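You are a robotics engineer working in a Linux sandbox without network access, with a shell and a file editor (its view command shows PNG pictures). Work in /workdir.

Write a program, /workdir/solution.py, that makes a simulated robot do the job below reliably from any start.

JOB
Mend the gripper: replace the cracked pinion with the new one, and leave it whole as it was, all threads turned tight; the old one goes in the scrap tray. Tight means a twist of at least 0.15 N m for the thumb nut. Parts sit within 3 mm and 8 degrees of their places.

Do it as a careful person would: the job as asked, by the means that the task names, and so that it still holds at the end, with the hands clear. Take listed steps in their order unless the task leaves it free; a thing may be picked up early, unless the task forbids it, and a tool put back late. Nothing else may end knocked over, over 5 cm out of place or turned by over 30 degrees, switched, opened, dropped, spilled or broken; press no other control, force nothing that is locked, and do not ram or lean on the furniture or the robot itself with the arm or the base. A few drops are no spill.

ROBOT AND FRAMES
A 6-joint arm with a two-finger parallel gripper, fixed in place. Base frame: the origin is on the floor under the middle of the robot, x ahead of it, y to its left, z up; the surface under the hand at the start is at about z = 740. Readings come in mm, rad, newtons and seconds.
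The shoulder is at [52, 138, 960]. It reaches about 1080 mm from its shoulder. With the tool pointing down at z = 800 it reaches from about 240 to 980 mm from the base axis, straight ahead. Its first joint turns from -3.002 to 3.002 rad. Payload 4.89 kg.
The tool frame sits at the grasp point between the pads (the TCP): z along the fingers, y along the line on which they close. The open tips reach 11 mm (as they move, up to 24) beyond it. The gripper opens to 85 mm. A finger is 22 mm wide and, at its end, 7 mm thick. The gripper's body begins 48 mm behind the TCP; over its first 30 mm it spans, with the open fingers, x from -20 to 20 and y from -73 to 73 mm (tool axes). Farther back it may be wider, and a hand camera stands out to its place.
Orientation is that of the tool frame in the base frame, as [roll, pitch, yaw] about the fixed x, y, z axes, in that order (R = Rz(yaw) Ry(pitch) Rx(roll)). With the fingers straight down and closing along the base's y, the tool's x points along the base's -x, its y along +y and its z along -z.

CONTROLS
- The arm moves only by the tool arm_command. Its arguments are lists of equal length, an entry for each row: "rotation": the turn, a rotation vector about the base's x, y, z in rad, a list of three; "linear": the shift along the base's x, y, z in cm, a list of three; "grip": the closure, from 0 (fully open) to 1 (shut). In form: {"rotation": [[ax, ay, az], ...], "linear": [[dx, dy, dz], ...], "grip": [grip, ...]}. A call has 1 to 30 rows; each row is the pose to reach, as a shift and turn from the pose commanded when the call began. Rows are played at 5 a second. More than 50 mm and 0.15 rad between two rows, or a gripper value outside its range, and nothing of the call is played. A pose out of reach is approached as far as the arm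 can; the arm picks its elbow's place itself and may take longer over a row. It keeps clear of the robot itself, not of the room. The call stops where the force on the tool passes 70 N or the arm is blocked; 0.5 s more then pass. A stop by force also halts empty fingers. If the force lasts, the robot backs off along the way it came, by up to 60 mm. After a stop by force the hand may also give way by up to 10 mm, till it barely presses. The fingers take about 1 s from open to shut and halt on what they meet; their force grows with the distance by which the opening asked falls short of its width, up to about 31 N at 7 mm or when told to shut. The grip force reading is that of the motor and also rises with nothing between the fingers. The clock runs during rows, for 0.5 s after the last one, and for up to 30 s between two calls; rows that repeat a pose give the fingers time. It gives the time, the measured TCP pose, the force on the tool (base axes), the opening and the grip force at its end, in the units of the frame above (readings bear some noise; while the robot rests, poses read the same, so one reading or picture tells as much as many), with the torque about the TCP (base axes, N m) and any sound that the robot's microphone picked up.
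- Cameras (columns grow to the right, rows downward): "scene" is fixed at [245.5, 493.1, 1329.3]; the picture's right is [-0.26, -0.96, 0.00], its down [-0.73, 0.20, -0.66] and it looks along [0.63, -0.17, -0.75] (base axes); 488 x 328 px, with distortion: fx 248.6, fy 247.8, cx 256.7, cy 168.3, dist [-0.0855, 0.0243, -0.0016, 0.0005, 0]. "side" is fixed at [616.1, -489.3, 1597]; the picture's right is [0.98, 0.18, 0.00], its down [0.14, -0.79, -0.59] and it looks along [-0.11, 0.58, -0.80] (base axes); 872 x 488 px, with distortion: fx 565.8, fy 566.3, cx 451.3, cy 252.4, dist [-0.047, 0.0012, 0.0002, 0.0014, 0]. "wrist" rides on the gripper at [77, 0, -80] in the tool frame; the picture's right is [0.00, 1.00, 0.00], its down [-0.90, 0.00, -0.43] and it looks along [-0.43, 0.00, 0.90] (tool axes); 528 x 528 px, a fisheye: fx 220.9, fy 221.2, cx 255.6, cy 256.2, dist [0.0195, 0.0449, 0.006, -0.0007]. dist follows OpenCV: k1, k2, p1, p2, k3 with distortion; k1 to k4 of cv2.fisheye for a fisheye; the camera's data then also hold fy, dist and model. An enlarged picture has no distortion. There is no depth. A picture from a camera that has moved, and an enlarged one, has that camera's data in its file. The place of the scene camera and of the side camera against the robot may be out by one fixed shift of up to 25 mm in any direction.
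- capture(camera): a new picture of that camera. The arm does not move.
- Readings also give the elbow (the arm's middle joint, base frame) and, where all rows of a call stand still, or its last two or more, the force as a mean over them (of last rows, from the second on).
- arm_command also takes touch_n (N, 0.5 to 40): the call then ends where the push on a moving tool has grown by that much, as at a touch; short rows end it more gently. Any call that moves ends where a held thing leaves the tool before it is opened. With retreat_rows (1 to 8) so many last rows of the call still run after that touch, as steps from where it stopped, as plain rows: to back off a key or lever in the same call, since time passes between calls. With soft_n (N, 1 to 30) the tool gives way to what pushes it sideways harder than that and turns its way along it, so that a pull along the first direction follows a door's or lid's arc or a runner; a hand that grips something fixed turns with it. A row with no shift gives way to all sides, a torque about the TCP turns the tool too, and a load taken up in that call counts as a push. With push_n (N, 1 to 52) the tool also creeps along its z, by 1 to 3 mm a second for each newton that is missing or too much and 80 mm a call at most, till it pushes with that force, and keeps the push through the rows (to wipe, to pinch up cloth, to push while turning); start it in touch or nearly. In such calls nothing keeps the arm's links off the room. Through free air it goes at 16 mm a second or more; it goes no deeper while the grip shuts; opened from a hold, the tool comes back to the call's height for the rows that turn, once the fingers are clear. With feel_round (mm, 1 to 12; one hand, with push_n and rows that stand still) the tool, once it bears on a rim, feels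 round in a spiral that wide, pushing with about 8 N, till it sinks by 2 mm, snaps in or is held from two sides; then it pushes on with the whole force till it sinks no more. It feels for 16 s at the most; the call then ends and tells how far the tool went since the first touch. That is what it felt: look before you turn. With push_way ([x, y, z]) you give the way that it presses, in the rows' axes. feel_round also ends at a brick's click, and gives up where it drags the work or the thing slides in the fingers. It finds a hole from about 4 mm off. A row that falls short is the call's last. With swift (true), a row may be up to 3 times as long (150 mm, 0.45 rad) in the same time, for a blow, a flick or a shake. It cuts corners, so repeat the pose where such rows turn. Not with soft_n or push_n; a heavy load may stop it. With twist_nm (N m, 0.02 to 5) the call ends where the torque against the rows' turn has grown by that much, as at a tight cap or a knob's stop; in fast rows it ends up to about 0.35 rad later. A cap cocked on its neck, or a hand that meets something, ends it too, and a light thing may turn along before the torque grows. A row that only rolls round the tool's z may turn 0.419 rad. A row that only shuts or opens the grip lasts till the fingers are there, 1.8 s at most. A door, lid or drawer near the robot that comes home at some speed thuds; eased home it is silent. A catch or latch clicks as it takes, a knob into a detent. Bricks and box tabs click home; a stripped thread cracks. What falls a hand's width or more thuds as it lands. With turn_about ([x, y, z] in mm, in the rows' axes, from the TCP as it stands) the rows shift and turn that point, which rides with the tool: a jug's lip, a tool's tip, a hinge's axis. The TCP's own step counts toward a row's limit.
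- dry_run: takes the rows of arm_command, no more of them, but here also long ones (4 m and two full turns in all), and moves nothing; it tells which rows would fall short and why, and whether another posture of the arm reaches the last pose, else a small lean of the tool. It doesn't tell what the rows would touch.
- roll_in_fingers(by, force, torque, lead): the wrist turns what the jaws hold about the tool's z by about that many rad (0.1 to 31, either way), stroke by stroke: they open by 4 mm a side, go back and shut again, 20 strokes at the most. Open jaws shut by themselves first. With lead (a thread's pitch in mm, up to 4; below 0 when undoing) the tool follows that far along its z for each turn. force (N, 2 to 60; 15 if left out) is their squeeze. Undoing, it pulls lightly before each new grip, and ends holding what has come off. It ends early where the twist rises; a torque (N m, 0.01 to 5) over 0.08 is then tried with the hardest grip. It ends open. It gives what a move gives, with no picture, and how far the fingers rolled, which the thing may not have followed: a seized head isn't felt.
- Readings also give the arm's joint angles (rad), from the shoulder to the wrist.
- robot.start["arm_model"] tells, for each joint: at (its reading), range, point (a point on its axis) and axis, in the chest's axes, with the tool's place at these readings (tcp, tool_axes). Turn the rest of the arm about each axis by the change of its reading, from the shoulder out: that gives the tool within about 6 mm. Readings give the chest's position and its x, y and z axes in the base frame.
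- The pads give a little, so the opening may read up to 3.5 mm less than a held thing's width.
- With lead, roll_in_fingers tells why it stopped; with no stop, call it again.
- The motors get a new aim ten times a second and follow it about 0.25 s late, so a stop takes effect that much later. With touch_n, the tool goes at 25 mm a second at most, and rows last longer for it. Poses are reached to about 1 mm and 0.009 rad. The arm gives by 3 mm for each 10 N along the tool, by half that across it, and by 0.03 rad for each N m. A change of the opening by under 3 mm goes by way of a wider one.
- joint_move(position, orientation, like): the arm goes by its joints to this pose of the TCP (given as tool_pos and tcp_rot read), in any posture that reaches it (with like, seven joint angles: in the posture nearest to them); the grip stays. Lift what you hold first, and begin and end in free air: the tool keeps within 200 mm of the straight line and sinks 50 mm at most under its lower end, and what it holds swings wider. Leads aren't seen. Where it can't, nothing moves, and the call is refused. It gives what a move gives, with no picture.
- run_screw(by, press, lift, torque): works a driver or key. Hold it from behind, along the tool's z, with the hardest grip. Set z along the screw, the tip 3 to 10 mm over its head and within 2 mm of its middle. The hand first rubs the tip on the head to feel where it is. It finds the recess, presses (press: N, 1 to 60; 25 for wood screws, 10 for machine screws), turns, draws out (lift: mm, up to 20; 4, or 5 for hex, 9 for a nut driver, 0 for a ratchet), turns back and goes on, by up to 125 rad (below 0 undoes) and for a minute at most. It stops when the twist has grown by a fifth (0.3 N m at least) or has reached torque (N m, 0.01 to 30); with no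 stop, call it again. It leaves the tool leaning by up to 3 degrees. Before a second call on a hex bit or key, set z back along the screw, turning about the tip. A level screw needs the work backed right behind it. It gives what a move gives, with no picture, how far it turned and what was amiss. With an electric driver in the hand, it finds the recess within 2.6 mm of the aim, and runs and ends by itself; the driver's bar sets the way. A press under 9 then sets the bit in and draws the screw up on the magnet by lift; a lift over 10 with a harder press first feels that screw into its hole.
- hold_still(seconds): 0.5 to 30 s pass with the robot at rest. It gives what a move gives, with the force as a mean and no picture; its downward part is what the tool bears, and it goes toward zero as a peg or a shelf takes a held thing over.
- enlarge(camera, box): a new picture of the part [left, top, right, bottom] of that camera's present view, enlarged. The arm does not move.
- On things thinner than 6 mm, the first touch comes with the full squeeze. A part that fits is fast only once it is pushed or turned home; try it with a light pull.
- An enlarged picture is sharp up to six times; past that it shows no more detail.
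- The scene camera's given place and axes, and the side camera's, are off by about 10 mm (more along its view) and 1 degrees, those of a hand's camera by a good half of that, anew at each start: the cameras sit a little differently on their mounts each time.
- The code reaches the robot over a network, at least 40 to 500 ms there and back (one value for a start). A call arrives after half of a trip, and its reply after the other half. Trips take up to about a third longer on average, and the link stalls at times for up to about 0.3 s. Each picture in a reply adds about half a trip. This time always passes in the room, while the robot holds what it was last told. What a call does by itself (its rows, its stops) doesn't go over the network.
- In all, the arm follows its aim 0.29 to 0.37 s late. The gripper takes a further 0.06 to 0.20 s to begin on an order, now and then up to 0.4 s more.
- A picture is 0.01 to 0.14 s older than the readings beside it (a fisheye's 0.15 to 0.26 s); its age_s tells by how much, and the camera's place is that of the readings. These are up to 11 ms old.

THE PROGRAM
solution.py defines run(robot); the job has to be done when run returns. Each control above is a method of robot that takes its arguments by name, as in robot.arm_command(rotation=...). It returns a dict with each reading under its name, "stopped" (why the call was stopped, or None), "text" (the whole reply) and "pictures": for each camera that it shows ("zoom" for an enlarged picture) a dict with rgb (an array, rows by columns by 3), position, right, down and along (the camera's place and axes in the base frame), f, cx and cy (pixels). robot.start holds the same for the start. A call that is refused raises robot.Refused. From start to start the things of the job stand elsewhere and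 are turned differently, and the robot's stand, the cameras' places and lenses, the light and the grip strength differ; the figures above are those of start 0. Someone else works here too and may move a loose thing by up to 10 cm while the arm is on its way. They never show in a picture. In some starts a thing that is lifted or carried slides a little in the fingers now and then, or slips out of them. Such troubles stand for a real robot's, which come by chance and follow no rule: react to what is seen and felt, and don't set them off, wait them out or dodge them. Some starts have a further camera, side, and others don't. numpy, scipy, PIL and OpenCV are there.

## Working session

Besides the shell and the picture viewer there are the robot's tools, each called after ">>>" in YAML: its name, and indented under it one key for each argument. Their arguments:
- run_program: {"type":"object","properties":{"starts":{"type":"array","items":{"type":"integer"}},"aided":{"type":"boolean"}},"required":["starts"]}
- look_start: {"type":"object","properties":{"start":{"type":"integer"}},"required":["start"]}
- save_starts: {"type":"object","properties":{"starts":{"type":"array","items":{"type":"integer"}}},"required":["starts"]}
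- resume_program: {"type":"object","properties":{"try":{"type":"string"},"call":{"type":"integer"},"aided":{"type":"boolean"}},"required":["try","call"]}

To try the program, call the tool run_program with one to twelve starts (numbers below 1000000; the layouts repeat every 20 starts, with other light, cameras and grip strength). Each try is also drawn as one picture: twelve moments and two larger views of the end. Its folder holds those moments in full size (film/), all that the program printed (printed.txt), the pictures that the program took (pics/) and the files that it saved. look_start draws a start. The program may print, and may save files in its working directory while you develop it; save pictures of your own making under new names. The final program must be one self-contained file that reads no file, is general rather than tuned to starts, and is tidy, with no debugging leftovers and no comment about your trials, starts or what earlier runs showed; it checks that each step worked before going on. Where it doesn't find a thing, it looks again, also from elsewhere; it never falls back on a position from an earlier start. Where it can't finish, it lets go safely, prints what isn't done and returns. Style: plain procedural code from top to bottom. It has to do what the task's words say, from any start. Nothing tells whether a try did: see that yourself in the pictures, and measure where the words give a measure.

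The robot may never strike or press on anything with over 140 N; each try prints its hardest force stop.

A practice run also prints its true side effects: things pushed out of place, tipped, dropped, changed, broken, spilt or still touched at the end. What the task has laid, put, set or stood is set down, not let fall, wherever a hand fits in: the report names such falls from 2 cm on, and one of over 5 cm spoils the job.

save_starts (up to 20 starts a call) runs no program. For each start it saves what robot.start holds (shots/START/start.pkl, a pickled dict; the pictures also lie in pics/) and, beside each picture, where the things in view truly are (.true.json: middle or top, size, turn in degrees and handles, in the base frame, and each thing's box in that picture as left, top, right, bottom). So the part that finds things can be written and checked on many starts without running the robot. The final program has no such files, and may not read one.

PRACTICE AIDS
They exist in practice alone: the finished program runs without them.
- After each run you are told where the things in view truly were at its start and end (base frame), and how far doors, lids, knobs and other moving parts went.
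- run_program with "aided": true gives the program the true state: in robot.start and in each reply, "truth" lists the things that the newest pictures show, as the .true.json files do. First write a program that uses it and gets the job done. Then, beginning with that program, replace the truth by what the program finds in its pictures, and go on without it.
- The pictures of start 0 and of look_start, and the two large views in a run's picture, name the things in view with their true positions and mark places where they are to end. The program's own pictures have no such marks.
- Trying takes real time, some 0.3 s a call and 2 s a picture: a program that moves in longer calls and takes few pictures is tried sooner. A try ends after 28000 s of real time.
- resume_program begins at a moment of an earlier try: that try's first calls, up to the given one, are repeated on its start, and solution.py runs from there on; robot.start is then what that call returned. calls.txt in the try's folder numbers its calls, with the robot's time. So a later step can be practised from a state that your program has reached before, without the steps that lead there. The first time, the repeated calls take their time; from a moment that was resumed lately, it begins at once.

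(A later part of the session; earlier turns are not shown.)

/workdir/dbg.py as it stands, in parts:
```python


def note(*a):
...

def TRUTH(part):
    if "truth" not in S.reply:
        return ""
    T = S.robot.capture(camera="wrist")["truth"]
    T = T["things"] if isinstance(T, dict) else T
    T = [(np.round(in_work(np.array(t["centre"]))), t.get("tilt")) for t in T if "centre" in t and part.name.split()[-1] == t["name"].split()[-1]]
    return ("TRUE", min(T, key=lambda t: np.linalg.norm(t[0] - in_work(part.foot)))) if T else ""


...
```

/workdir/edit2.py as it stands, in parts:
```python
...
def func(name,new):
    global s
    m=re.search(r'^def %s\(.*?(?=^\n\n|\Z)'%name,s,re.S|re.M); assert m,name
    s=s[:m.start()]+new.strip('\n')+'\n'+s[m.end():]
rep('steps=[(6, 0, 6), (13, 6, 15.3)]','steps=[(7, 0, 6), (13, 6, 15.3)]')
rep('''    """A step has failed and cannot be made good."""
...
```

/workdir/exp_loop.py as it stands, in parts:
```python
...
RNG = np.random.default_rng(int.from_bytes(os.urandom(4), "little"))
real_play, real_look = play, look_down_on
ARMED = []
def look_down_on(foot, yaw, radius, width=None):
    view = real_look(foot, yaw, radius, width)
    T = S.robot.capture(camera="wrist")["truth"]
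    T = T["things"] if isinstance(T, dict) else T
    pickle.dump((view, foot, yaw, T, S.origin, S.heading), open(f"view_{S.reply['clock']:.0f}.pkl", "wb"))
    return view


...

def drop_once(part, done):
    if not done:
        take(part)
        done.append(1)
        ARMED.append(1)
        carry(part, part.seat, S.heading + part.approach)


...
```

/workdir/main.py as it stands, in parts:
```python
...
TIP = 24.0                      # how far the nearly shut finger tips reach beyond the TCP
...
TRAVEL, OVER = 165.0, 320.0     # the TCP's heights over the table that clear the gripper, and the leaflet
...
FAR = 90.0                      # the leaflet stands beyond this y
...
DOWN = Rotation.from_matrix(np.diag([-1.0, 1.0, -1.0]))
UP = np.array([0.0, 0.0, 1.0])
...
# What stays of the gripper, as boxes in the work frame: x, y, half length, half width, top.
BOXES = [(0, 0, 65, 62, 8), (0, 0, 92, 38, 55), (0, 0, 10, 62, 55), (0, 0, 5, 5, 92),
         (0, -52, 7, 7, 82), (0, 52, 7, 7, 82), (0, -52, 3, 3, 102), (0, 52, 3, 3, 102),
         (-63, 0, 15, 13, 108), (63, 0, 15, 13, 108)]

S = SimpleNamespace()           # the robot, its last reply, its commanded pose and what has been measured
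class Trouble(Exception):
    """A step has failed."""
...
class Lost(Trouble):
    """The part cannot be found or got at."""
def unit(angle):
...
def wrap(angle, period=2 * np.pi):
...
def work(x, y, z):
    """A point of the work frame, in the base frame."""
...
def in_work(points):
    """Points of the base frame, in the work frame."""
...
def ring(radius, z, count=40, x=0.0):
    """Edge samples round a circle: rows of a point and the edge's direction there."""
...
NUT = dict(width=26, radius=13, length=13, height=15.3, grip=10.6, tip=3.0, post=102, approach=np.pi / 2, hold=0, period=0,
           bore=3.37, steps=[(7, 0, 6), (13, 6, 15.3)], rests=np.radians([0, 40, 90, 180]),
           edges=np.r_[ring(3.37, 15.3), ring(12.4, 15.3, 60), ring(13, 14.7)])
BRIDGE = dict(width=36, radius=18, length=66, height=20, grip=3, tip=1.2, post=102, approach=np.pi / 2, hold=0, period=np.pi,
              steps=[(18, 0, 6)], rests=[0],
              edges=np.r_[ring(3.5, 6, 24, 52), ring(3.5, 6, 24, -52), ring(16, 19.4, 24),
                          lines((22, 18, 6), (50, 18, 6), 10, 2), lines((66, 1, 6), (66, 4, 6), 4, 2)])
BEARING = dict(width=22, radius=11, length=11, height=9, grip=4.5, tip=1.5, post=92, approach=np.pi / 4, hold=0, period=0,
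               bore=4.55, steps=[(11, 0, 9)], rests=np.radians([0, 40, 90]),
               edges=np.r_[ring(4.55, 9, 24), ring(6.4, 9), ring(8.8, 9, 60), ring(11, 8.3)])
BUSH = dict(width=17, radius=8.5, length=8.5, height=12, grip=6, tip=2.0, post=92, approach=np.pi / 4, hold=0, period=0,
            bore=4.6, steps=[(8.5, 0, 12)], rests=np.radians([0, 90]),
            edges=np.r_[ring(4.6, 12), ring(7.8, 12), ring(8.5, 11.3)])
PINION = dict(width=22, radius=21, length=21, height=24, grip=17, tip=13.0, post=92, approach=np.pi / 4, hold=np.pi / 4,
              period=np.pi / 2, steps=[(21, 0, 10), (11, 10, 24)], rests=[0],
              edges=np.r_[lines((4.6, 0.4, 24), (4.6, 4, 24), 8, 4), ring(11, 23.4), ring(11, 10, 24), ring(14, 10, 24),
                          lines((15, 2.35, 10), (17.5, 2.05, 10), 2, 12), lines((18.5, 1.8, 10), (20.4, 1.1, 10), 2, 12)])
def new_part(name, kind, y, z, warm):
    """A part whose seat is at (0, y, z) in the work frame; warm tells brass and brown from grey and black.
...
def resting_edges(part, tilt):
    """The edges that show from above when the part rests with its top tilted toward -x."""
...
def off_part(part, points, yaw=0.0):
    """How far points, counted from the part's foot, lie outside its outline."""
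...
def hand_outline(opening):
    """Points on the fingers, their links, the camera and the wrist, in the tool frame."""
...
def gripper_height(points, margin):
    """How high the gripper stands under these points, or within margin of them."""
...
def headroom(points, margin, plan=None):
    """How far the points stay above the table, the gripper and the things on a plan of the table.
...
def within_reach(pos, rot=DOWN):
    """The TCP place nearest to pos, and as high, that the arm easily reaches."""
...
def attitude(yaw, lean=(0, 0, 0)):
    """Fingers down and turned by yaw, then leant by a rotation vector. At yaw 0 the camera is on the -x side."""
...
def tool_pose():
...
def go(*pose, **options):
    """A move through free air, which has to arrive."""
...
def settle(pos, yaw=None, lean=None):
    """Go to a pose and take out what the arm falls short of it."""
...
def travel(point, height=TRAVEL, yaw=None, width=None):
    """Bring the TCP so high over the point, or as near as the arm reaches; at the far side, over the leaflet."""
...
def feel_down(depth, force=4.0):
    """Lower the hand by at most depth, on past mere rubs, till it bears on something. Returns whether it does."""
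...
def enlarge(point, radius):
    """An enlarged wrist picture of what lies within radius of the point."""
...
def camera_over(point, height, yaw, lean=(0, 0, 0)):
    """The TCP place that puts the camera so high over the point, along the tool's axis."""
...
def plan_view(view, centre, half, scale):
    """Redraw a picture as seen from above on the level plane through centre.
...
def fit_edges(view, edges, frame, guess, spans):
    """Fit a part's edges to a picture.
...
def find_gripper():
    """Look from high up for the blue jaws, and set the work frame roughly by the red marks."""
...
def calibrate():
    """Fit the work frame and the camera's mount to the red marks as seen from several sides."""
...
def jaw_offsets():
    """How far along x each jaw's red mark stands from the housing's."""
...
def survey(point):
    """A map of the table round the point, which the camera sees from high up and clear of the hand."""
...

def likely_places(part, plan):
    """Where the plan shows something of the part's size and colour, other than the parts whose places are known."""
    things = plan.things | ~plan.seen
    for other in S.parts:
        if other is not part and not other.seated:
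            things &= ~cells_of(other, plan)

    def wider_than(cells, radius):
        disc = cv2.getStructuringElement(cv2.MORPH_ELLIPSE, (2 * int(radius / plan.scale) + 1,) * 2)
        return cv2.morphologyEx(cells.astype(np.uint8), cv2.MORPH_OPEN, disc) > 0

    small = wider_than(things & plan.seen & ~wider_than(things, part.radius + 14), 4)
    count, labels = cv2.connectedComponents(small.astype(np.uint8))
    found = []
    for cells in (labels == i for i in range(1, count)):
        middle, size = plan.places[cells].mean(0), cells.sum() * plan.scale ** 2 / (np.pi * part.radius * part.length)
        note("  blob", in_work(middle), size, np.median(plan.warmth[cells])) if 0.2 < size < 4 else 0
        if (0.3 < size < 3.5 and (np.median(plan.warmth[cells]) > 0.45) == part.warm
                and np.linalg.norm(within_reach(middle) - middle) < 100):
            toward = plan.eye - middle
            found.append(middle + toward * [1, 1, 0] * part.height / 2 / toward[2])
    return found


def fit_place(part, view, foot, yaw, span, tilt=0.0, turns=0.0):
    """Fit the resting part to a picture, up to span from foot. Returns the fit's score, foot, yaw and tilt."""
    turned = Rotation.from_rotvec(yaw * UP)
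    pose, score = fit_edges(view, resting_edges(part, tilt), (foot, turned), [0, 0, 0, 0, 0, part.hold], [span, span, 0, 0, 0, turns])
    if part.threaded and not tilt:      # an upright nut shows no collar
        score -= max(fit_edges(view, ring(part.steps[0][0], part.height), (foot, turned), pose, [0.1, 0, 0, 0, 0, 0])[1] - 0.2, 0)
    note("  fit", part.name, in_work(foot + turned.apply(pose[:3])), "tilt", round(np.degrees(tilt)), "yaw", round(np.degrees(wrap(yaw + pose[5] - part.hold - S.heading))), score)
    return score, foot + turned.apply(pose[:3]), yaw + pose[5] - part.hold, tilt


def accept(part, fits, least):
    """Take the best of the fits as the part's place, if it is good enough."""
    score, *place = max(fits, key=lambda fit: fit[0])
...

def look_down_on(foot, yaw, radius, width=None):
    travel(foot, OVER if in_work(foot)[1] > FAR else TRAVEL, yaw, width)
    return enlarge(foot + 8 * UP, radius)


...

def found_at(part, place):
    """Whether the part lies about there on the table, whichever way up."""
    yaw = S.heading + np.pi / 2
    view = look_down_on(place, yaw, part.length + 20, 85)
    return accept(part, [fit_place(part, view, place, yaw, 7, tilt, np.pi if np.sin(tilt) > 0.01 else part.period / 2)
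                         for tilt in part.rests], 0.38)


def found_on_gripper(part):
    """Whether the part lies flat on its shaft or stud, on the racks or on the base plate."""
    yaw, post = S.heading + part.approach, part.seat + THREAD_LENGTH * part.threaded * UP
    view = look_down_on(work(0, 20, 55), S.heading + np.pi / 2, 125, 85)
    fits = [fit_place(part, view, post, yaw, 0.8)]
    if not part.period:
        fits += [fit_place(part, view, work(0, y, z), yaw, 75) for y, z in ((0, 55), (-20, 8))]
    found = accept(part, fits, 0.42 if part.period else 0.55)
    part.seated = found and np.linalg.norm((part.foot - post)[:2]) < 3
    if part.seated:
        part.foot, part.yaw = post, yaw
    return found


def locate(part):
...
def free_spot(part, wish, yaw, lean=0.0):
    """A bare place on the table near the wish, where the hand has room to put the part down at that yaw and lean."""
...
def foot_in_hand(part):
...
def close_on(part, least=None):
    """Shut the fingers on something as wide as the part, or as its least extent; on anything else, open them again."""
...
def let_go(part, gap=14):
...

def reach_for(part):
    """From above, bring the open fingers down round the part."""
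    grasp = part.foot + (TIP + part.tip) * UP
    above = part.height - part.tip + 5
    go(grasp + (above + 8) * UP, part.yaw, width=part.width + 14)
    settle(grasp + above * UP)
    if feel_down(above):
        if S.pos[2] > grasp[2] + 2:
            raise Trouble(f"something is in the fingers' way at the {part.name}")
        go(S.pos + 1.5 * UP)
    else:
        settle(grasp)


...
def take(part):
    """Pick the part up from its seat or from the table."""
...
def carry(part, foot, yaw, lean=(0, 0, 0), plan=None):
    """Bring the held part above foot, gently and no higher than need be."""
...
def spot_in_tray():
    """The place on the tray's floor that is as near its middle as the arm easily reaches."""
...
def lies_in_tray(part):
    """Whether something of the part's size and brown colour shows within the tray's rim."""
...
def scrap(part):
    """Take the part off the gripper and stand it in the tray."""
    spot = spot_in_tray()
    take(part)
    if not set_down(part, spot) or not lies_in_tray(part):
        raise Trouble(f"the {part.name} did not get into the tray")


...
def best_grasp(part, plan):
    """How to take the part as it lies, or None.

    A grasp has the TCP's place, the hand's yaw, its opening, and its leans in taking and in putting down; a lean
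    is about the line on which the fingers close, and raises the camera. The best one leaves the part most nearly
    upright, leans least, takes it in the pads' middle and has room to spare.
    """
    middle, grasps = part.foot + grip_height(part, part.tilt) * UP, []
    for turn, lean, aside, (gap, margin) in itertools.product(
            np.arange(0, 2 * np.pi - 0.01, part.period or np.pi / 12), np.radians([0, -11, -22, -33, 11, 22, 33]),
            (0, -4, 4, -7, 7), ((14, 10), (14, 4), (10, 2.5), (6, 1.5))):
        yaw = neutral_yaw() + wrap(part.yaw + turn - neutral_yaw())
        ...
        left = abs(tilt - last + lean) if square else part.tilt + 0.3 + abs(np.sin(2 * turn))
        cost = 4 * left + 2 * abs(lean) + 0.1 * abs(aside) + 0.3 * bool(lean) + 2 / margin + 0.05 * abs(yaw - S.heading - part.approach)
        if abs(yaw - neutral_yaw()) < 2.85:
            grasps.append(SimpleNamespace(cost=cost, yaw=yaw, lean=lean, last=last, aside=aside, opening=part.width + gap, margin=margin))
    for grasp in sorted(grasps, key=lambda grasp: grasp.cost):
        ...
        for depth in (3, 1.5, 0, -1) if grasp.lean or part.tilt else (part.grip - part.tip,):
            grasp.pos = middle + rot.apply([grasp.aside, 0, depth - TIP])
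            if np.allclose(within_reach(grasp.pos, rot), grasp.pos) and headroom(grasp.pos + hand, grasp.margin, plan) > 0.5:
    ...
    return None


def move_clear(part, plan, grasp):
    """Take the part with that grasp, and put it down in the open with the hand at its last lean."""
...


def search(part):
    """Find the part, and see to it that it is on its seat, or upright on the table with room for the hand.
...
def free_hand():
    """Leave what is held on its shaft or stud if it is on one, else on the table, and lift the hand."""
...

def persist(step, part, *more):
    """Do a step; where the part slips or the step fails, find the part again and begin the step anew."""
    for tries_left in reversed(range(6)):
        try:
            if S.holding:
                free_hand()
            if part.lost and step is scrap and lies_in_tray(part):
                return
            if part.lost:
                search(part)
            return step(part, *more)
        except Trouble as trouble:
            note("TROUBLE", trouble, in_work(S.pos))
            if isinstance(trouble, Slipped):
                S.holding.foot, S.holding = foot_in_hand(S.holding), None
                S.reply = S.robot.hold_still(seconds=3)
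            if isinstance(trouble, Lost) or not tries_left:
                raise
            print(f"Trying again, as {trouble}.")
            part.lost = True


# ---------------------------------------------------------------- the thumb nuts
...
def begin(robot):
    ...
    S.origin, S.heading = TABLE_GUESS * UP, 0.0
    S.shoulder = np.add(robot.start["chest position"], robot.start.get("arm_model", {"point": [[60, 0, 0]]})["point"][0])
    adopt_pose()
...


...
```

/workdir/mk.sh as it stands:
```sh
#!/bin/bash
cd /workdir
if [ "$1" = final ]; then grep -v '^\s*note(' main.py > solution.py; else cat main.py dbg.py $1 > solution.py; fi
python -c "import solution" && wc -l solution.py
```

```bash
cd /workdir && cp main.py main_020.py && cat > ed.py <<'E'
import re
class Ed:
    def __init__(s): s.s=open('/workdir/main.py').read()
    def rep(s,a,b,n=1):
        assert s.s.count(a)>=1,a
        assert n==0 or s.s.count(a)==n,(a,s.s.count(a))
        s.s=s.s.replace(a,b)
    def func(s,name,new):
        m=re.search(r'^def %s\(.*?(?=^\n\n|\Z)'%name,s.s,re.S|re.M); assert m,name
        s.s=s.s[:m.start()]+new.strip('\n')+'\n'+s.s[m.end():]
    def save(s): open('/workdir/main.py','w').write(s.s)
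E
cat > edit3.py <<'E'
from ed import *
e=Ed(); rep,func=e.rep,e.func
rep('''BOXES = [(0, 0, 65, 62, 8), (0, 0, 92, 38, 55), (0, 0, 10, 62, 55), (0, 0, 5, 5, 92),
         (0, -52, 7, 7, 82), (0, 52, 7, 7, 82), (0, -52, 3, 3, 102), (0, 52, 3, 3, 102),
         (-63, 0, 15, 13, 108), (63, 0, 15, 13, 108)]''','''BOXES = [(0, 0, 59, 59, 8), (0, 0, 94.5, 37.5, 55), (0, 0, 10, 62, 55), (0, 0, 5, 5, 92),
         (0, -52, 7, 7, 82), (0, 52, 7, 7, 82), (0, -52, 3, 3, 102), (0, 52, 3, 3, 102),
         (-62, 0, 13, 13, 108), (62, 0, 13, 13, 108)]''')
rep('''        if (0.3 < size < 3.5 and (np.median(plan.warmth[cells]) > 0.45) == part.warm
                and np.linalg.norm(within_reach(middle) - middle) < 100):''','''        if 0.3 < size < 3.5 and has_colour(part, plan.warmth[cells]) and np.linalg.norm(within_reach(middle) - middle) < 100:''')
rep('''def likely_places(''','''def has_colour(part, warmth):
    """Whether these ratios of red to blue, as logarithms, suit the part."""
    return np.percentile(warmth, 70) > 0.3 if part.warm else np.percentile(warmth, 30) < 0.4


def likely_places(''')
func('fit_place','''
def fit_place(part, view, foot, yaw, span, tilt=0.0, turns=0.0):
    """Fit the resting part to a picture, up to span from foot. Returns the fit's score, foot, yaw and tilt."""
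    turned = Rotation.from_rotvec(yaw * UP)
    pose, score = fit_edges(view, resting_edges(part, tilt), (foot, turned), [0, 0, 0, 0, 0, part.hold], [span, span, 0, 0, 0, turns])
    if part.threaded and not tilt:      # an upright nut shows no collar
        score -= max(fit_edges(view, ring(part.steps[0][0], part.height), (foot, turned), pose, [0.1, 0, 0, 0, 0, 0])[1] - 0.2, 0)
    foot = foot + turned.apply(pose[:3])
    shade = np.log(plan_view(view, foot + 0.8 * part.height * UP, 0.7 * part.radius, 0.5)[0] + 6)
    note("  fit", part.name, in_work(foot), "tilt", round(np.degrees(tilt)), "yaw", round(np.degrees(wrap(yaw + pose[5] - part.hold - S.heading))), score, np.percentile(shade[..., 0] - shade[..., 2], [30, 70]))
    return score * has_colour(part, shade[..., 0] - shade[..., 2]), foot, yaw + pose[5] - part.hold, tilt
''')
func('look_down_on','''
def look_down_on(foot, yaw, radius, width, plumb=False):
    """An enlarged picture with the hand over foot, or with the camera plumb over it."""
    point = camera_over(foot, 0, yaw) if plumb else foot
    travel(point, OVER if in_work(point)[1] > FAR else TRAVEL, yaw, width)
    return enlarge(foot + 8 * UP, radius)
''')
func('found_at','''
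def found_at(part, place):
    """Whether the part lies about there on the table, whichever way up."""
    view = look_down_on(place, S.heading, part.length + 20, 85, plumb=True)
    return accept(part, [fit_place(part, view, place, S.heading, 7, tilt, np.pi if np.sin(tilt) > 0.01 else part.period / 2)
                         for tilt in part.rests], 0.36)
''')
func('reach_for','''
def reach_for(part, pos, opening, plan=None):
    """From above, bring the open fingers down round the part till the TCP is at pos, slowly where room is scarce."""
    hand = pos + attitude(S.yaw, S.lean).apply(hand_outline(opening))
    above = 5 + max(part.height - part.tip, 2 * part.radius * abs(np.sin(part.tilt)), -headroom(hand, 8, plan))
    go(pos + (above + 8) * UP, width=opening)
    settle(pos + above * UP)
    if feel_down(above):
        if S.pos[2] > pos[2] + 2.5:
            raise Trouble(f"something is in the fingers' way at the {part.name}")
        go(S.pos + 1.5 * UP)
    else:
        settle(pos)
''')
rep('''    if part.seated:
        travel(part.foot, TRAVEL, part.yaw, width=part.width + 14)
    reach_for(part)
''','''    if part.seated:
        travel(part.foot, TRAVEL, part.yaw, width=part.width + 14)
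    go(np.r_[part.foot[:2], min(S.pos[2], S.origin[2] + TRAVEL)], part.yaw)
    reach_for(part, part.foot + (TIP + part.tip) * UP, part.width + 14)
''')
func('move_clear','''
def way_out(grasp, plan):
    """A level shift that takes the hand from that grasp to where it has room all round, or None."""
    hand = grasp.pos + 3 * UP + attitude(grasp.yaw, grasp.lean * unit(grasp.yaw + np.pi / 2)).apply(hand_outline(grasp.opening))
    ways = [way for way in map(unit, np.arange(16) * np.pi / 8)
            if all(headroom(hand + far * way, far / 3, plan) > 0 for far in (3, 6, 12, 24, 34, 45))]
    return 45 * max(ways, key=lambda way: way @ np.sum(ways, 0)) if ways else None


def move_clear(part, plan, grasp):
    """Take the part with that grasp, and put it down in the open with the hand at its last lean.

    With a scant hold it is only drawn out a little way.
    """
    shift = way_out(grasp, plan) if grasp.aside or grasp.margin < 4 else None
    yaw = S.heading + np.pi * (grasp.last > 0)
    spot = free_spot(part, (-230, -70), yaw, grasp.last) if shift is None else np.r_[(part.foot + shift)[:2], S.origin[2]]
    travel(grasp.pos, TRAVEL, grasp.yaw, width=grasp.opening)
    go(np.r_[grasp.pos[:2], S.pos[2]], lean=grasp.lean * unit(grasp.yaw + np.pi / 2))
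    reach_for(part, grasp.pos, grasp.opening, plan)
    part.lost = True
    close_on(part, min(part.width, part.height))
    at, rot = tool_pose()
    part.held = np.r_[(rot * DOWN).inv().apply(part.foot - at), 0, -grasp.lean, 0]
    if shift is None:
        carry(part, spot, yaw, grasp.lean * unit(yaw + np.pi / 2), plan)
        lean = grasp.last * unit(yaw + np.pi / 2)
        go(spot + (part.length / 2 + 20) * UP - attitude(yaw, lean).apply((TIP - 2) * UP), lean=lean, step=10)
    else:
        go(S.pos + 3 * UP)
        go(S.pos + shift, step=6)
    feel_down(part.length / 2 + 24)
    note("released", shift, in_work(S.pos), np.degrees(grasp.last), S.reply["grip_width"])
    let_go(part, 9)
    part.foot = spot
    go(S.pos - attitude(S.yaw, S.lean).apply(30 * UP) + 10 * UP, step=10)
    go(S.pos + 60 * UP, lean=(0, 0, 0))
''')
e.save()
E
python edit3.py && sed -i 's/def look_down_on(foot, yaw, radius, width=None):/def look_down_on(foot, yaw, radius, width, plumb=False):/; s/real_look(foot, yaw, radius, width)/real_look(foot, yaw, radius, width, plumb)/' exp_loop.py && grep -n "def take" -A22 main.py
```

```text
786:def take(part):
787-    """Pick the part up from its seat or from the table."""
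788-    if not part.seated and not still_there(part):
789-        search(part)
790-        if not still_there(part):
791-            raise Trouble(f"the {part.name} does not stay where it was found")
792-    if part.seated:
793-        travel(part.foot, TRAVEL, part.yaw, width=part.width + 14)
794-    go(np.r_[part.foot[:2], min(S.pos[2], S.origin[2] + TRAVEL)], part.yaw)
795-    reach_for(part, part.foot + (TIP + part.tip) * UP, part.width + 14)
796-    close_on(part)
797-    look_in_hand(part, standing=True)
798-    if part.seated and part.threaded:
799-        unscrew(part)
800-    lift(part)
801-
802-
803-def route(part, start, end):
804-    """Closely spaced points along the shortest way that leads as little as may be over the gripper."""
805-    def spaced(corners):
806-        return np.concatenate([np.linspace(a, b, int(np.linalg.norm(b - a) / 3) + 2) for a, b in zip(corners, corners[1:])])
807-
808-    start, end = (np.r_[point[:2], S.origin[2]] for point in (start, end))
```

```bash
cd /workdir && python - <<'E'
from ed import *
e=Ed()
e.rep('''    go(np.r_[part.foot[:2], min(S.pos[2], S.origin[2] + TRAVEL)], part.yaw)
''','''    else:
        go(yaw=part.yaw)
''')
e.save()
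s=open('exp_loop.py').read()
head=s[:s.index('def drop_once')]
open('exp_head.py','w').write(head)
open('exp_big.py','w').write(head+'''
def drop_once(part, done, goal):
    if not done:
        take(part)
        done.append(1)
        ARMED.append(1)
        carry(part, goal, S.heading + (part.approach if goal is part.seat else np.pi / 2))


def locate(part):
    last = part.foot
    T = TRUTH(part)
    if T:
        look_down_on(work(*T[1][0][:2], 0), S.heading, part.length + 25, 85, True)
    for place in sorted(likely_places(part, survey(last)), key=lambda place: np.linalg.norm(place - last))[:2]:
        if found_at(part, place):
            return
    if np.linalg.norm(in_work(last)[:2]) < 170 and found_on_gripper(part):
        return
    note("NOT FOUND", TRUTH(part))
    raise Lost("not found")


def run(robot):
    begin(robot)
    find_gripper()
    calibrate()
    nuts = [new_part("near thumb nut", NUT, -52, 88, True), new_part("far thumb nut", NUT, 52, 88, True)]
    stack = [new_part("bearing bridge", BRIDGE, 0, 82, False), new_part("bearing", BEARING, 0, 81, False),
             new_part("spacer bush", BUSH, 0, 69, True)]
    old, new = new_part("cracked pinion", PINION, 0, 45, True), new_part("new pinion", PINION, 0, 45, False)
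    new.foot, new.seated = work(-220, 0, 0), False
    try:
        real_locate(new)
        search(new)
        for part, wish in zip(nuts + stack, ((0, -105), (-115, 75), (170, -5), (58, -110), (-56, -110))):
            persist(park, part, wish)
    except Trouble as trouble:
        print("Not done:", trouble)
        return
    for part, goals in ((old, [work(200, -100, 0), work(-200, -120, 0)]), (new, [new.seat] * 3), (stack[0], [stack[0].seat] * 3)):
        try:
            for goal in goals:
                persist(drop_once, part, [], goal)
                note("RECOVERED", part.name)
        except Trouble as trouble:
            print("Not done:", trouble)
            note("FAILED", trouble)
            free_hand()
''')
s=open('exp_big.py').read().replace("real_play, real_look = play, look_down_on","real_play, real_look, real_locate = play, look_down_on, locate")
open('exp_big.py','w').write(s)
E
sed -i 's/part.name.split()\[-1\] == t\["name"\].split()\[-1\]/part.name.split()[-1] == t["name"].split()[-1] and ("pinion" not in part.name or part.name == t["name"])/' dbg.py; ./mk.sh exp_big.py
```

```text
1290 solution.py
```

>>> run_program:
  starts: [6,7,8,9,10,11,12,13]
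  aided: true

```text
start 6: the program ran to its end; ended at 1066 s after 611 calls; force stops 0; side effects: none; picture: runs/021_start6/film.png
truly, at the start (base frame, mm): gripper jaw middle [658.0, 120.0, 815.0], turned -45.0 degrees; gripper jaw middle [700.0, 106.0, 815.0], turned 135.0 degrees; new pinion middle [572.0, 357.0, 752.0], turned 92.0 degrees; bearing bridge middle [679.0, 113.0, 832.0], turned -45.0 degrees; thumb nut middle [642.0, 76.0, 835.0], turned -45.0 degrees; thumb nut middle [716.0, 150.0, 835.0], turned -45.0 degrees; cracked pinion middle [679.0, 113.0, 797.0], turned -45.0 degrees; scrap top [926.0, -135.0, 744.0], turned -48.0 degrees
truly, at the end (base frame, mm): gripper jaw middle [658.0, 120.0, 815.0], turned -45.0 degrees; gripper jaw middle [700.0, 106.0, 815.0], turned 135.0 degrees; new pinion middle [466.0, 253.0, 752.0], turned 89.0 degrees; spacer bush middle [563.0, 77.0, 746.0], turned 0.0 degrees; shaft bearing middle [640.0, -4.0, 744.0], turned 0.0 degrees; bearing bridge middle [766.0, 16.0, 750.0], turned -39.0 degrees; thumb nut middle [602.0, 37.0, 747.0], turned -142.0 degrees; thumb nut middle [649.0, 245.0, 747.0], turned -141.0 degrees; cracked pinion middle [459.0, 182.0, 752.0], turned -22.0 degrees; scrap top [926.0, -135.0, 744.0], turned -48.0 degrees; leaflet middle [934.0, 212.0, 873.0], turned -63.0 degrees; scrap tray middle [926.0, -135.0, 755.0], turned -48.0 degrees
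Trying again, as the cracked pinion was let fall.
Trying again, as the cracked pinion was let fall.
Trying again, as the new pinion was let fall.
Trying again, as the new pinion was let fall.
Trying again, as the new pinion was let fall.
Trying again, as the bearing bridge was let fall.
Trying again, as the bearing bridge was let fall.
Trying again, as the bearing bridge was let fall.
Not done: the hand cannot get at the bearing bridge

start 7: the program ran to its end; ended at 570 s after 360 calls; force stops 0; side effects: none; picture: runs/021_start7/film.png
truly, at the start (base frame, mm): gripper jaw middle [481.0, 227.0, 815.0], turned -45.0 degrees; gripper jaw middle [523.0, 212.0, 815.0], turned 135.0 degrees; new pinion middle [359.0, 393.0, 752.0], turned 44.0 degrees; bearing bridge middle [502.0, 219.0, 832.0], turned -45.0 degrees; thumb nut middle [465.0, 182.0, 835.0], turned -45.0 degrees; thumb nut middle [539.0, 256.0, 835.0], turned -45.0 degrees; cracked pinion middle [502.0, 219.0, 797.0], turned -45.0 degrees; scrap top [750.0, -28.0, 744.0], turned -48.0 degrees; scrap tray middle [750.0, -28.0, 755.0], turned -48.0 degrees
truly, at the end (base frame, mm): gripper jaw middle [481.0, 226.0, 815.0], turned -45.0 degrees; gripper jaw middle [523.0, 212.0, 815.0], turned 135.0 degrees; new pinion middle [467.0, 383.0, 759.0], turned 40.0 degrees; spacer bush middle [383.0, 179.0, 746.0], turned -2.0 degrees; shaft bearing middle [464.0, 97.0, 744.0], turned 0.0 degrees; bearing bridge middle [589.0, 117.0, 757.0], turned 127.0 degrees; thumb nut middle [426.0, 143.0, 747.0], turned -141.0 degrees; thumb nut middle [476.0, 351.0, 747.0], turned -142.0 degrees; cracked pinion middle [520.0, 197.0, 798.0], turned -176.0 degrees; scrap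 top [750.0, -28.0, 744.0], turned -48.0 degrees; leaflet middle [663.0, 427.0, 873.0], turned -40.0 degrees; scrap tray middle [750.0, -28.0, 755.0], turned -48.0 degrees
Trying again, as the cracked pinion was let fall.
Not done: not found
Trying again, as the new pinion was let fall.
Not done: not found
Trying again, as the bearing bridge was let fall.
Not done: not found

start 8: the program ran to its end; ended at 1041 s after 550 calls; force stops 0; side effects: none; picture: runs/021_start8/film.png
truly, at the start (base frame, mm): gripper jaw middle [658.0, 191.0, 815.0], turned -45.0 degrees; gripper jaw middle [700.0, 176.0, 815.0], turned 135.0 degrees; new pinion middle [588.0, 328.0, 752.0], turned 129.0 degrees; bearing bridge middle [679.0, 184.0, 832.0], turned -45.0 degrees; thumb nut middle [642.0, 147.0, 835.0], turned -45.0 degrees; thumb nut middle [716.0, 220.0, 835.0], turned -45.0 degrees; cracked pinion middle [679.0, 184.0, 797.0], turned -45.0 degrees; scrap top [926.0, -64.0, 744.0], turned -48.0 degrees
truly, at the end (base frame, mm): gripper jaw middle [658.0, 191.0, 815.0], turned -45.0 degrees; gripper jaw middle [700.0, 176.0, 815.0], turned 135.0 degrees; new pinion middle [491.0, 235.0, 752.0], turned 112.0 degrees; spacer bush middle [564.0, 147.0, 746.0], turned 0.0 degrees; shaft bearing middle [640.0, 62.0, 744.0], turned -1.0 degrees; bearing bridge middle [771.0, 88.0, 750.0], turned -44.0 degrees; thumb nut middle [603.0, 106.0, 747.0], turned -140.0 degrees; thumb nut middle [653.0, 319.0, 747.0], turned -139.0 degrees; cracked pinion middle [695.0, 143.0, 810.0], turned -145.0 degrees; scrap top [926.0, -64.0, 744.0], turned -48.0 degrees; leaflet middle [960.0, 409.0, 873.0], turned -58.0 degrees; scrap tray middle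 [926.0, -64.0, 755.0], turned -48.0 degrees
Trying again, as the cracked pinion was let fall.
Not done: not found
Trying again, as the new pinion was let fall.
Trying again, as the new pinion was let fall.
Trying again, as the new pinion was let fall.
Trying again, as the new pinion is not between the fingers.
Trying again, as the bearing bridge was let fall.
Not done: the hand cannot get at the bearing bridge

start 9: the program ran to its end; ended at 767 s after 514 calls; force stops 0; side effects: none; picture: runs/021_start9/film.png
truly, at the start (base frame, mm): gripper jaw middle [517.0, 120.0, 815.0], turned -45.0 degrees; gripper jaw middle [558.0, 106.0, 815.0], turned 135.0 degrees; new pinion middle [294.0, 365.0, 752.0], turned 48.0 degrees; bearing bridge middle [537.0, 113.0, 832.0], turned -45.0 degrees; thumb nut middle [501.0, 76.0, 835.0], turned -45.0 degrees; thumb nut middle [574.0, 150.0, 835.0], turned -45.0 degrees; cracked pinion middle [537.0, 113.0, 797.0], turned -45.0 degrees; scrap top [785.0, -135.0, 744.0], turned -48.0 degrees
truly, at the end (base frame, mm): gripper jaw middle [517.0, 120.0, 815.0], turned -45.0 degrees; gripper jaw middle [558.0, 106.0, 815.0], turned 135.0 degrees; new pinion middle [323.0, 225.0, 752.0], turned 0.0 degrees; spacer bush middle [416.0, 74.0, 746.0], turned 1.0 degrees; shaft bearing middle [498.0, -8.0, 744.0], turned 0.0 degrees; bearing bridge middle [707.0, -76.0, 750.0], turned -56.0 degrees; thumb nut middle [462.0, 37.0, 747.0], turned -141.0 degrees; thumb nut middle [507.0, 248.0, 747.0], turned -140.0 degrees; cracked pinion middle [439.0, 59.0, 758.0], turned -4.0 degrees; scrap top [785.0, -135.0, 744.0], turned -48.0 degrees; scrap tray middle [785.0, -135.0, 755.0], turned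 -48.0 degrees; leaflet middle [748.0, 246.0, 873.0], turned -59.0 degrees
Trying again, as the cracked pinion was let fall.
Trying again, as the cracked pinion was let fall.
Not done: not found
Trying again, as the new pinion was let fall.
Trying again, as the new pinion was let fall.
Trying again, as the new pinion was let fall.
Trying again, as the bearing bridge was let fall.
Not done: the hand cannot get at the bearing bridge

start 10: the program ran to its end; ended at 708 s after 429 calls; force stops 0; side effects: none; picture: runs/021_start10/film.png
truly, at the start (base frame, mm): gripper jaw middle [623.0, 156.0, 815.0], turned -45.0 degrees; gripper jaw middle [664.0, 141.0, 815.0], turned 135.0 degrees; new pinion middle [451.0, 224.0, 752.0], turned 21.0 degrees; bearing bridge middle [643.0, 148.0, 832.0], turned -45.0 degrees; thumb nut middle [607.0, 112.0, 835.0], turned -45.0 degrees; thumb nut middle [680.0, 185.0, 835.0], turned -45.0 degrees; cracked pinion middle [643.0, 148.0, 797.0], turned -45.0 degrees; scrap top [891.0, -99.0, 744.0], turned -48.0 degrees
truly, at the end (base frame, mm): gripper jaw middle [623.0, 156.0, 815.0], turned -45.0 degrees; gripper jaw middle [664.0, 141.0, 815.0], turned 135.0 degrees; new pinion middle [247.0, 335.0, 752.0], turned -39.0 degrees; spacer bush middle [524.0, 109.0, 746.0], turned 0.0 degrees; shaft bearing middle [605.0, 27.0, 744.0], turned 0.0 degrees; bearing bridge middle [742.0, 43.0, 750.0], turned -42.0 degrees; thumb nut middle [567.0, 72.0, 747.0], turned -141.0 degrees; thumb nut middle [618.0, 282.0, 747.0], turned -140.0 degrees; cracked pinion middle [430.0, 287.0, 752.0], turned -88.0 degrees; scrap top [891.0, -99.0, 744.0], turned -48.0 degrees; leaflet middle [918.0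, 268.0, 873.0], turned -53.0 degrees; scrap tray middle [891.0, -99.0, 755.0], turned -48.0 degrees
Trying again, as the cracked pinion was let fall.
Trying again, as the cracked pinion was let fall.
Trying again, as the new pinion was let fall.
Not done: not found
Trying again, as the bearing bridge was let fall.
Not done: the hand cannot get at the bearing bridge

start 11: the program ran to its end; ended at 1035 s after 533 calls; force stops 0; side effects: gr worn on the floor; gr worn was dropped, not set down; picture: runs/021_start11/film.png
truly, at the start (base frame, mm): gripper jaw middle [587.0, 262.0, 815.0], turned -45.0 degrees; gripper jaw middle [629.0, 247.0, 815.0], turned 135.0 degrees; new pinion middle [393.0, 393.0, 752.0], turned -33.0 degrees; bearing bridge middle [608.0, 254.0, 832.0], turned -45.0 degrees; thumb nut middle [571.0, 218.0, 835.0], turned -45.0 degrees; thumb nut middle [645.0, 291.0, 835.0], turned -45.0 degrees; cracked pinion middle [608.0, 254.0, 797.0], turned -45.0 degrees; scrap top [856.0, 7.0, 744.0], turned -48.0 degrees; scrap tray middle [856.0, 7.0, 755.0], turned -48.0 degrees
truly, at the end (base frame, mm): gripper jaw middle [587.0, 262.0, 815.0], turned -45.0 degrees; gripper jaw middle [625.0, 251.0, 815.0], turned 135.0 degrees; new pinion middle [399.0, 369.0, 752.0], turned 180.0 degrees; spacer bush middle [482.0, 210.0, 746.0], turned -12.0 degrees; shaft bearing middle [569.0, 134.0, 744.0], turned 0.0 degrees; bearing bridge middle [648.0, 214.0, 851.0], turned -43.0 degrees; thumb nut middle [535.0, 177.0, 747.0], turned -141.0 degrees; thumb nut middle [582.0, 387.0, 747.0], turned -142.0 degrees; cracked pinion middle [426.0, 31.0, 12.0], turned -31.0 degrees; scrap top [856.0, 7.0, 744.0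], turned -48.0 degrees; leaflet middle [860.0, 371.0, 873.0], turned -30.0 degrees; scrap tray middle [856.0, 7.0, 755.0], turned -48.0 degrees
Trying again, as the cracked pinion was let fall.
Not done: not found
Trying again, as the new pinion was let fall.
Trying again, as the new pinion was let fall.
Trying again, as the new pinion was let fall.
Trying again, as the bearing bridge was let fall.
Not done: not found

start 12: the program ran to its end; ended at 741 s after 432 calls; force stops 0; side effects: gr pinion on the floor; picture: runs/021_start12/film.png
truly, at the start (base frame, mm): gripper jaw middle [552.0, 226.0, 815.0], turned -45.0 degrees; gripper jaw middle [594.0, 212.0, 815.0], turned 135.0 degrees; new pinion middle [405.0, 274.0, 752.0], turned 146.0 degrees; bearing bridge middle [573.0, 219.0, 832.0], turned -45.0 degrees; thumb nut middle [536.0, 182.0, 835.0], turned -45.0 degrees; thumb nut middle [610.0, 256.0, 835.0], turned -45.0 degrees; cracked pinion middle [573.0, 219.0, 797.0], turned -45.0 degrees; scrap top [820.0, -28.0, 744.0], turned -48.0 degrees
truly, at the end (base frame, mm): gripper jaw middle [552.0, 226.0, 815.0], turned -45.0 degrees; gripper jaw middle [596.0, 210.0, 815.0], turned 135.0 degrees; new pinion middle [355.0, -679.0, 16.0], turned -101.0 degrees; spacer bush middle [447.0, 176.0, 746.0], turned -10.0 degrees; shaft bearing middle [539.0, 97.0, 744.0], turned -1.0 degrees; bearing bridge middle [598.0, 194.0, 797.0], turned 128.0 degrees; thumb nut middle [497.0, 143.0, 747.0], turned -142.0 degrees; thumb nut middle [546.0, 355.0, 747.0], turned -140.0 degrees; cracked pinion middle [357.0, 330.0, 752.0], turned 0.0 degrees; scrap top [820.0, -28.0, 744.0], turned -48.0 degrees; leaflet middle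 [882.0, 383.0, 873.0], turned -32.0 degrees; scrap tray middle [820.0, -28.0, 755.0], turned -48.0 degrees
Trying again, as the cracked pinion was let fall.
Trying again, as the cracked pinion was let fall.
Trying again, as the new pinion was let fall.
Not done: not found
Trying again, as the bearing bridge was let fall.
Not done: not found

start 13: the program ran to its end; ended at 901 s after 463 calls; force stops 0; side effects: none; picture: runs/021_start13/film.png
truly, at the start (base frame, mm): gripper jaw middle [552.0, 227.0, 815.0], turned -45.0 degrees; gripper jaw middle [594.0, 212.0, 815.0], turned 135.0 degrees; new pinion middle [477.0, 334.0, 752.0], turned -176.0 degrees; bearing bridge middle [573.0, 219.0, 832.0], turned -45.0 degrees; thumb nut middle [536.0, 182.0, 835.0], turned -45.0 degrees; thumb nut middle [610.0, 256.0, 835.0], turned -45.0 degrees; cracked pinion middle [573.0, 219.0, 797.0], turned -45.0 degrees; scrap top [820.0, -28.0, 744.0], turned -48.0 degrees
truly, at the end (base frame, mm): gripper jaw middle [552.0, 226.0, 815.0], turned -45.0 degrees; gripper jaw middle [594.0, 212.0, 815.0], turned 135.0 degrees; new pinion middle [550.0, 363.0, 767.0], turned -164.0 degrees; spacer bush middle [453.0, 179.0, 746.0], turned 0.0 degrees; shaft bearing middle [538.0, 98.0, 744.0], turned 3.0 degrees; bearing bridge middle [595.0, 197.0, 797.0], turned 141.0 degrees; thumb nut middle [498.0, 144.0, 747.0], turned -142.0 degrees; thumb nut middle [546.0, 356.0, 747.0], turned -141.0 degrees; cracked pinion middle [359.0, 331.0, 752.0], turned 0.0 degrees; scrap top [820.0, -28.0, 744.0], turned -48.0 degrees; leaflet middle [726.0, 438.0, 873.0], turned -30.0 degrees; scrap tray middle [820.0, -28.0, 755.0], turned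 -48.0 degrees
Trying again, as the cracked pinion was let fall.
Trying again, as the cracked pinion was let fall.
Trying again, as the new pinion is not between the fingers.
Trying again, as the new pinion was let fall.
Not done: not found
Trying again, as the bearing bridge was let fall.
Not done: not found
```

```bash
cd /workdir; ls runs | tail -3; for k in 6 7 8 9 10 11 12 13; do echo "== $k"; grep "INJECT\|lies\|FAILED" runs/021_start$k/log.txt | sed -E "s/\('TRUE', \(array\(//; s/([0-9])\.[0-9]*/\1/g; s/ +/ /g; s/INJECT //; s/^\[[0-9]+\]//" | tr '\n' ' ' | sed -E 's/ (cracked|new|bearing bridge) (pinion )?\[/\n\1 [/g'; echo; done
```

```text
021_start7
021_start8
021_start9
== 6

cracked [ 200 -101 36 ]  lies [ 173, -103, 12]), 0)) 
cracked [-202 -116 36 ]  lies [-204, -107, 12]), 0)) 
new [-185 92 35 ]  lies [-248, 95, 12]), 0)) 
new [-62 88 35]  lies [-81, 88, 12]), 0)) 
new [-225 -55 36 ]  lies [-249, -52, 12]), 0)) 
bearing bridge [148 -2 36 ]  lies [167, -5, 10]), 0)) 
bearing bridge [ 99 -3 116 ]  lies [185, -6, 10]), 0)) 
bearing bridge [111 -3 103 ]  lies [130, -7, 10]), 0))  FAILED the hand cannot get at the bearing bridge 
== 7

cracked [ 21 -50 112 ]  lies [29, -3, 57]), 124))  FAILED not found 
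new [-100 85 35 ]  lies [-140, 91, 18]), 25))  FAILED not found 
bearing bridge [ 86 -2 116 ]  lies [134, -11, 16]), 99))  FAILED not found 
== 8

cracked [ 27 -60 110 ]  lies [ 40, -17, 70]), 163))  FAILED not found 
new [-135 81 37 ]  lies [-149, 72, 12]), 0)) 
new [-83 -84 35 ]  lies [-100, -89, 12]), 0)) 
new [-73 -84 36 ]  lies [-95, -82, 12]), 0)) 
bearing bridge [ 99 -2 117 ]  lies [133, -2, 10]), 0))  FAILED the hand cannot get at the bearing bridge 
== 9

cracked [135 -95 35 ]  lies [124, -99, 12]), 0)) 
cracked [ -60 -111 36 ]  lies [ -31, -108, 18]), 20))  FAILED not found 
new [-259 39 36 ]  lies [-292, 34, 12]), 0)) 
new [-176 71 35 ]  lies [-196, 61, 12]), 0)) 
new [-141 83 35 ]  lies [-159, 54, 12]), 0)) 
bearing bridge [ 75 -0 117 ]  lies [254, -14, 10]), 0))  FAILED the hand cannot get at the bearing bridge 
== 10

cracked [111 -93 35 ]  lies [ 86, -91, 12]), 0)) 
cracked [-242 -76 35 ]  lies [-249, -53, 12]), 0)) 
new [-13 -29 109 ]  lies [-412, -149, 12]), 0))  FAILED not found 
bearing bridge [131 -4 58 ]  lies [144, -5, 10]), 0))  FAILED the hand cannot get at the bearing bridge 
== 11

cracked [ 33 -80 65 ]  lies [ 29, -287, -728]), 0))  FAILED not found 
new [-31 -71 89 ]  lies [-41, -82, 12]), 0)) 
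new [-37 -85 53 ]  lies [-39, -86, 12]), 0)) 
new [-32 -72 87 ]  lies [ -30, -100, 12]), 0)) 
bearing bridge [ 35 -0 117 ]  lies [ 57, -0, 111]), 17))  FAILED not found 
== 12

cracked [149 -95 36 ]  lies [ 130, -101, 12]), 0)) 
cracked [-123 -115 36 ]  lies [-101, -113, 12]), 0)) 
new [ 0 1 100 ]  lies [ 482, -788, -724]), 125))  FAILED not found 
bearing bridge [ -0 0 111 ]  lies [35, 0, 57]), 164))  FAILED not found 
== 13

cracked [161 -95 35 ]  lies [ 129, -109, 13]), 0)) 
cracked [-123 -118 36 ]  lies [ -99, -116, 13]), 0)) 
new [-91 85 36 ]  lies [-118, 86, 28]), 0))  FAILED not found 
bearing bridge [ 23 1 114 ]  lies [31, 0, 58]), 173))  FAILED not found 
```

```bash
cd /workdir && cp main.py main_021.py
cat > edit4.py <<'E'
from ed import *
e=Ed(); rep,func=e.rep,e.func
func('route','''
def route(part, start, end):
    """Closely spaced points along the shortest way that leads as little as may be over the gripper and loose parts."""
    def spaced(corners):
        return np.concatenate([np.linspace(a, b, int(np.linalg.norm(b - a) / 3) + 2) for a, b in zip(corners, corners[1:])])

    def cost(track):
        loose = [off_part(other, track - other.foot, other.yaw) < part.length + 4
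                 for other in S.parts if other is not part and not other.seated]
        return len(track) + 5 * (gripper_height(track, part.length) > 0).sum() + 3 * np.sum(loose)

    start, end = (np.r_[point[:2], S.origin[2]] for point in (start, end))
    corners = [work(x, y, 0) for x in (-165, -125, -38, 38, 125, 215) for y in (-85, 86)]
    return min((spaced([start, *via, end]) for count in range(3) for via in itertools.permutations(corners, count)), key=cost)
''')
rep('''            (0, -4, 4, -7, 7), ((14, 10), (14, 4), (10, 2.5), (6, 1.5))):''','''            (0, -0.55, 0.55, -0.95, 0.95), ((14, 10), (14, 4), (10, 2.5), (6, 1.5))):''')
rep('0.1 * abs(aside)','0.7 * abs(aside)')
rep('''            grasps.append(SimpleNamespace(cost=cost, yaw=yaw, lean=lean, last=last, aside=aside, opening=part.width + gap, margin=margin))''',
'''            grasps.append(SimpleNamespace(cost=cost, yaw=yaw, lean=lean, last=last, opening=part.width + gap, margin=margin,
                                          aside=aside * (part.length - part.radius + 7.5)))''')
rep('''            grasp.pos = middle + rot.apply([grasp.aside, 0, depth - TIP])''','''            grasp.pos = middle + grasp.aside * unit(grasp.yaw) + rot.apply((depth - TIP) * UP)''')
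func('way_out','''
def way_out(part, plan, grasp):
    """A level shift that takes the hand and the part from that grasp to where they have room all round, or None."""
    hand = grasp.pos + 3 * UP + attitude(grasp.yaw, grasp.lean * unit(grasp.yaw + np.pi / 2)).apply(hand_outline(grasp.opening))
    spine = part.foot + 3 * UP + np.linspace(-1, 1, 9)[:, None] * (part.length - part.radius) * unit(part.yaw)
    ways = [way for way in map(unit, np.arange(16) * np.pi / 8) if headroom(spine + 45 * way, part.radius + 3, plan) > 0
            and all(headroom(hand + far * way, far / 3, plan) > 0 for far in (3, 6, 12, 24, 34, 45))]
    return 45 * max(ways, key=lambda way: way @ np.sum(ways, 0)) if ways else None
''')
rep('way_out(grasp, plan) if','way_out(part, plan, grasp) if')
rep('''    S.shoulder = np.add(robot.start["chest position"], robot.start.get("arm_model", {"point": [[60, 0, 0]]})["point"][0])''',
'''    S.shoulder = np.add(robot.start["chest position"], robot.start["arm_model"]["point"][0])''')
rep('''    """Take the part off the gripper and stand it in the tray."""
    spot = spot_in_tray()''','''    """Take the part off the gripper and stand it in the tray."""
    spot = spot_in_tray()''')
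func('persist','''
def persist(step, part, *more):
    """Do a step; where the part slips or the step fails, find the part again and begin the step anew."""
    for tries_left in reversed(range(6)):
        try:
            if S.holding:
                free_hand()
            if part.lost and step is scrap and lies_in_tray(part):
                return
            if part.lost:
                search(part)
            return step(part, *more)
        except Trouble as trouble:
            note("TROUBLE", trouble, in_work(S.pos))
            if isinstance(trouble, Slipped):
                S.holding.foot, S.holding = foot_in_hand(S.holding), None
                S.reply = S.robot.hold_still(seconds=3)
            if isinstance(trouble, Lost) or not tries_left:
                raise
            print(f"Trying again, as {trouble}.")
            part.lost = True
''')
func('run','''
def inspect(old, outer):
    """Look the work over: the jaws at their marks, the outer parts on their seats and the old pinion in the tray."""
    if np.abs(jaw_offsets()).max() > 2.5:
        raise Trouble("the jaws do not stand at their marks")
    view = look_down_on(work(0, 0, 88), S.heading, 85, 85, plumb=True)
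    for part in outer:
        if fit_place(part, view, part.seat, part.yaw, 1.5)[0] < 0.3:
            raise Trouble(f"the {part.name} is not seen on its seat")
    if not lies_in_tray(old):
        raise Trouble(f"the {old.name} is not seen in the tray")


def list_steps():
    """The job's steps in their order: what each is called, its function and that function's arguments."""
    nuts = [new_part("near thumb nut", NUT, -52, 88, True), new_part("far thumb nut", NUT, 52, 88, True)]
    stack = [new_part("bearing bridge", BRIDGE, 0, 82, False), new_part("bearing", BEARING, 0, 81, False),
             new_part("spacer bush", BUSH, 0, 69, True)]
    old, new = new_part("cracked pinion", PINION, 0, 45, True), new_part("new pinion", PINION, 0, 45, False)
    new.foot, new.seated = work(-220, 0, 0), False
    places = (0, -105), (-115, 75), (170, -5), (58, -110), (116, -108)
    return [("find the new pinion", persist, search, new),
            *[(f"take off the {part.name}", persist, park, part, wish) for part, wish in zip(nuts + stack, places)],
            ("put the cracked pinion in the scrap tray", persist, scrap, old),
            ("set the jaws to their marks", set_jaws),
            *[(f"fit the {part.name}", persist, fit, part) for part in [new] + stack[::-1]],
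            *[(f"screw the {part.name} on tight", persist, fit, part) for part in nuts],
            ("check the work", inspect, old, nuts + stack[:1])]


def run(robot):
    begin(robot)
    steps = [("any of the job",)]
    try:
        find_gripper()
        calibrate()
        steps = list_steps()
        while steps:
            _, function, *arguments = steps[0]
            function(*arguments)
            steps.pop(0)
        print("Done: the new pinion is in, both nuts are tight and the cracked pinion lies in the tray.")
    except (Trouble, robot.Refused) as trouble:
        print(f"Stopped, as {trouble}. Not done: {'; '.join(step[0] for step in steps)}.")
    try:
        free_hand()
        go(within_reach(np.r_[S.pos[:2], S.origin[2] + OVER]), width=85)
    except (Trouble, robot.Refused) as trouble:
        print(f"The hand could not be taken clear, as {trouble}.")
''')
e.save()
E
python edit4.py && grep -n "def set_down" -A18 main.py | grep -n "part.foot" ; ./mk.sh
```

```text
12:860-    part.foot, part.yaw = np.r_[foot_in_hand(part)[:2], foot[2]], yaw
1239 solution.py
```

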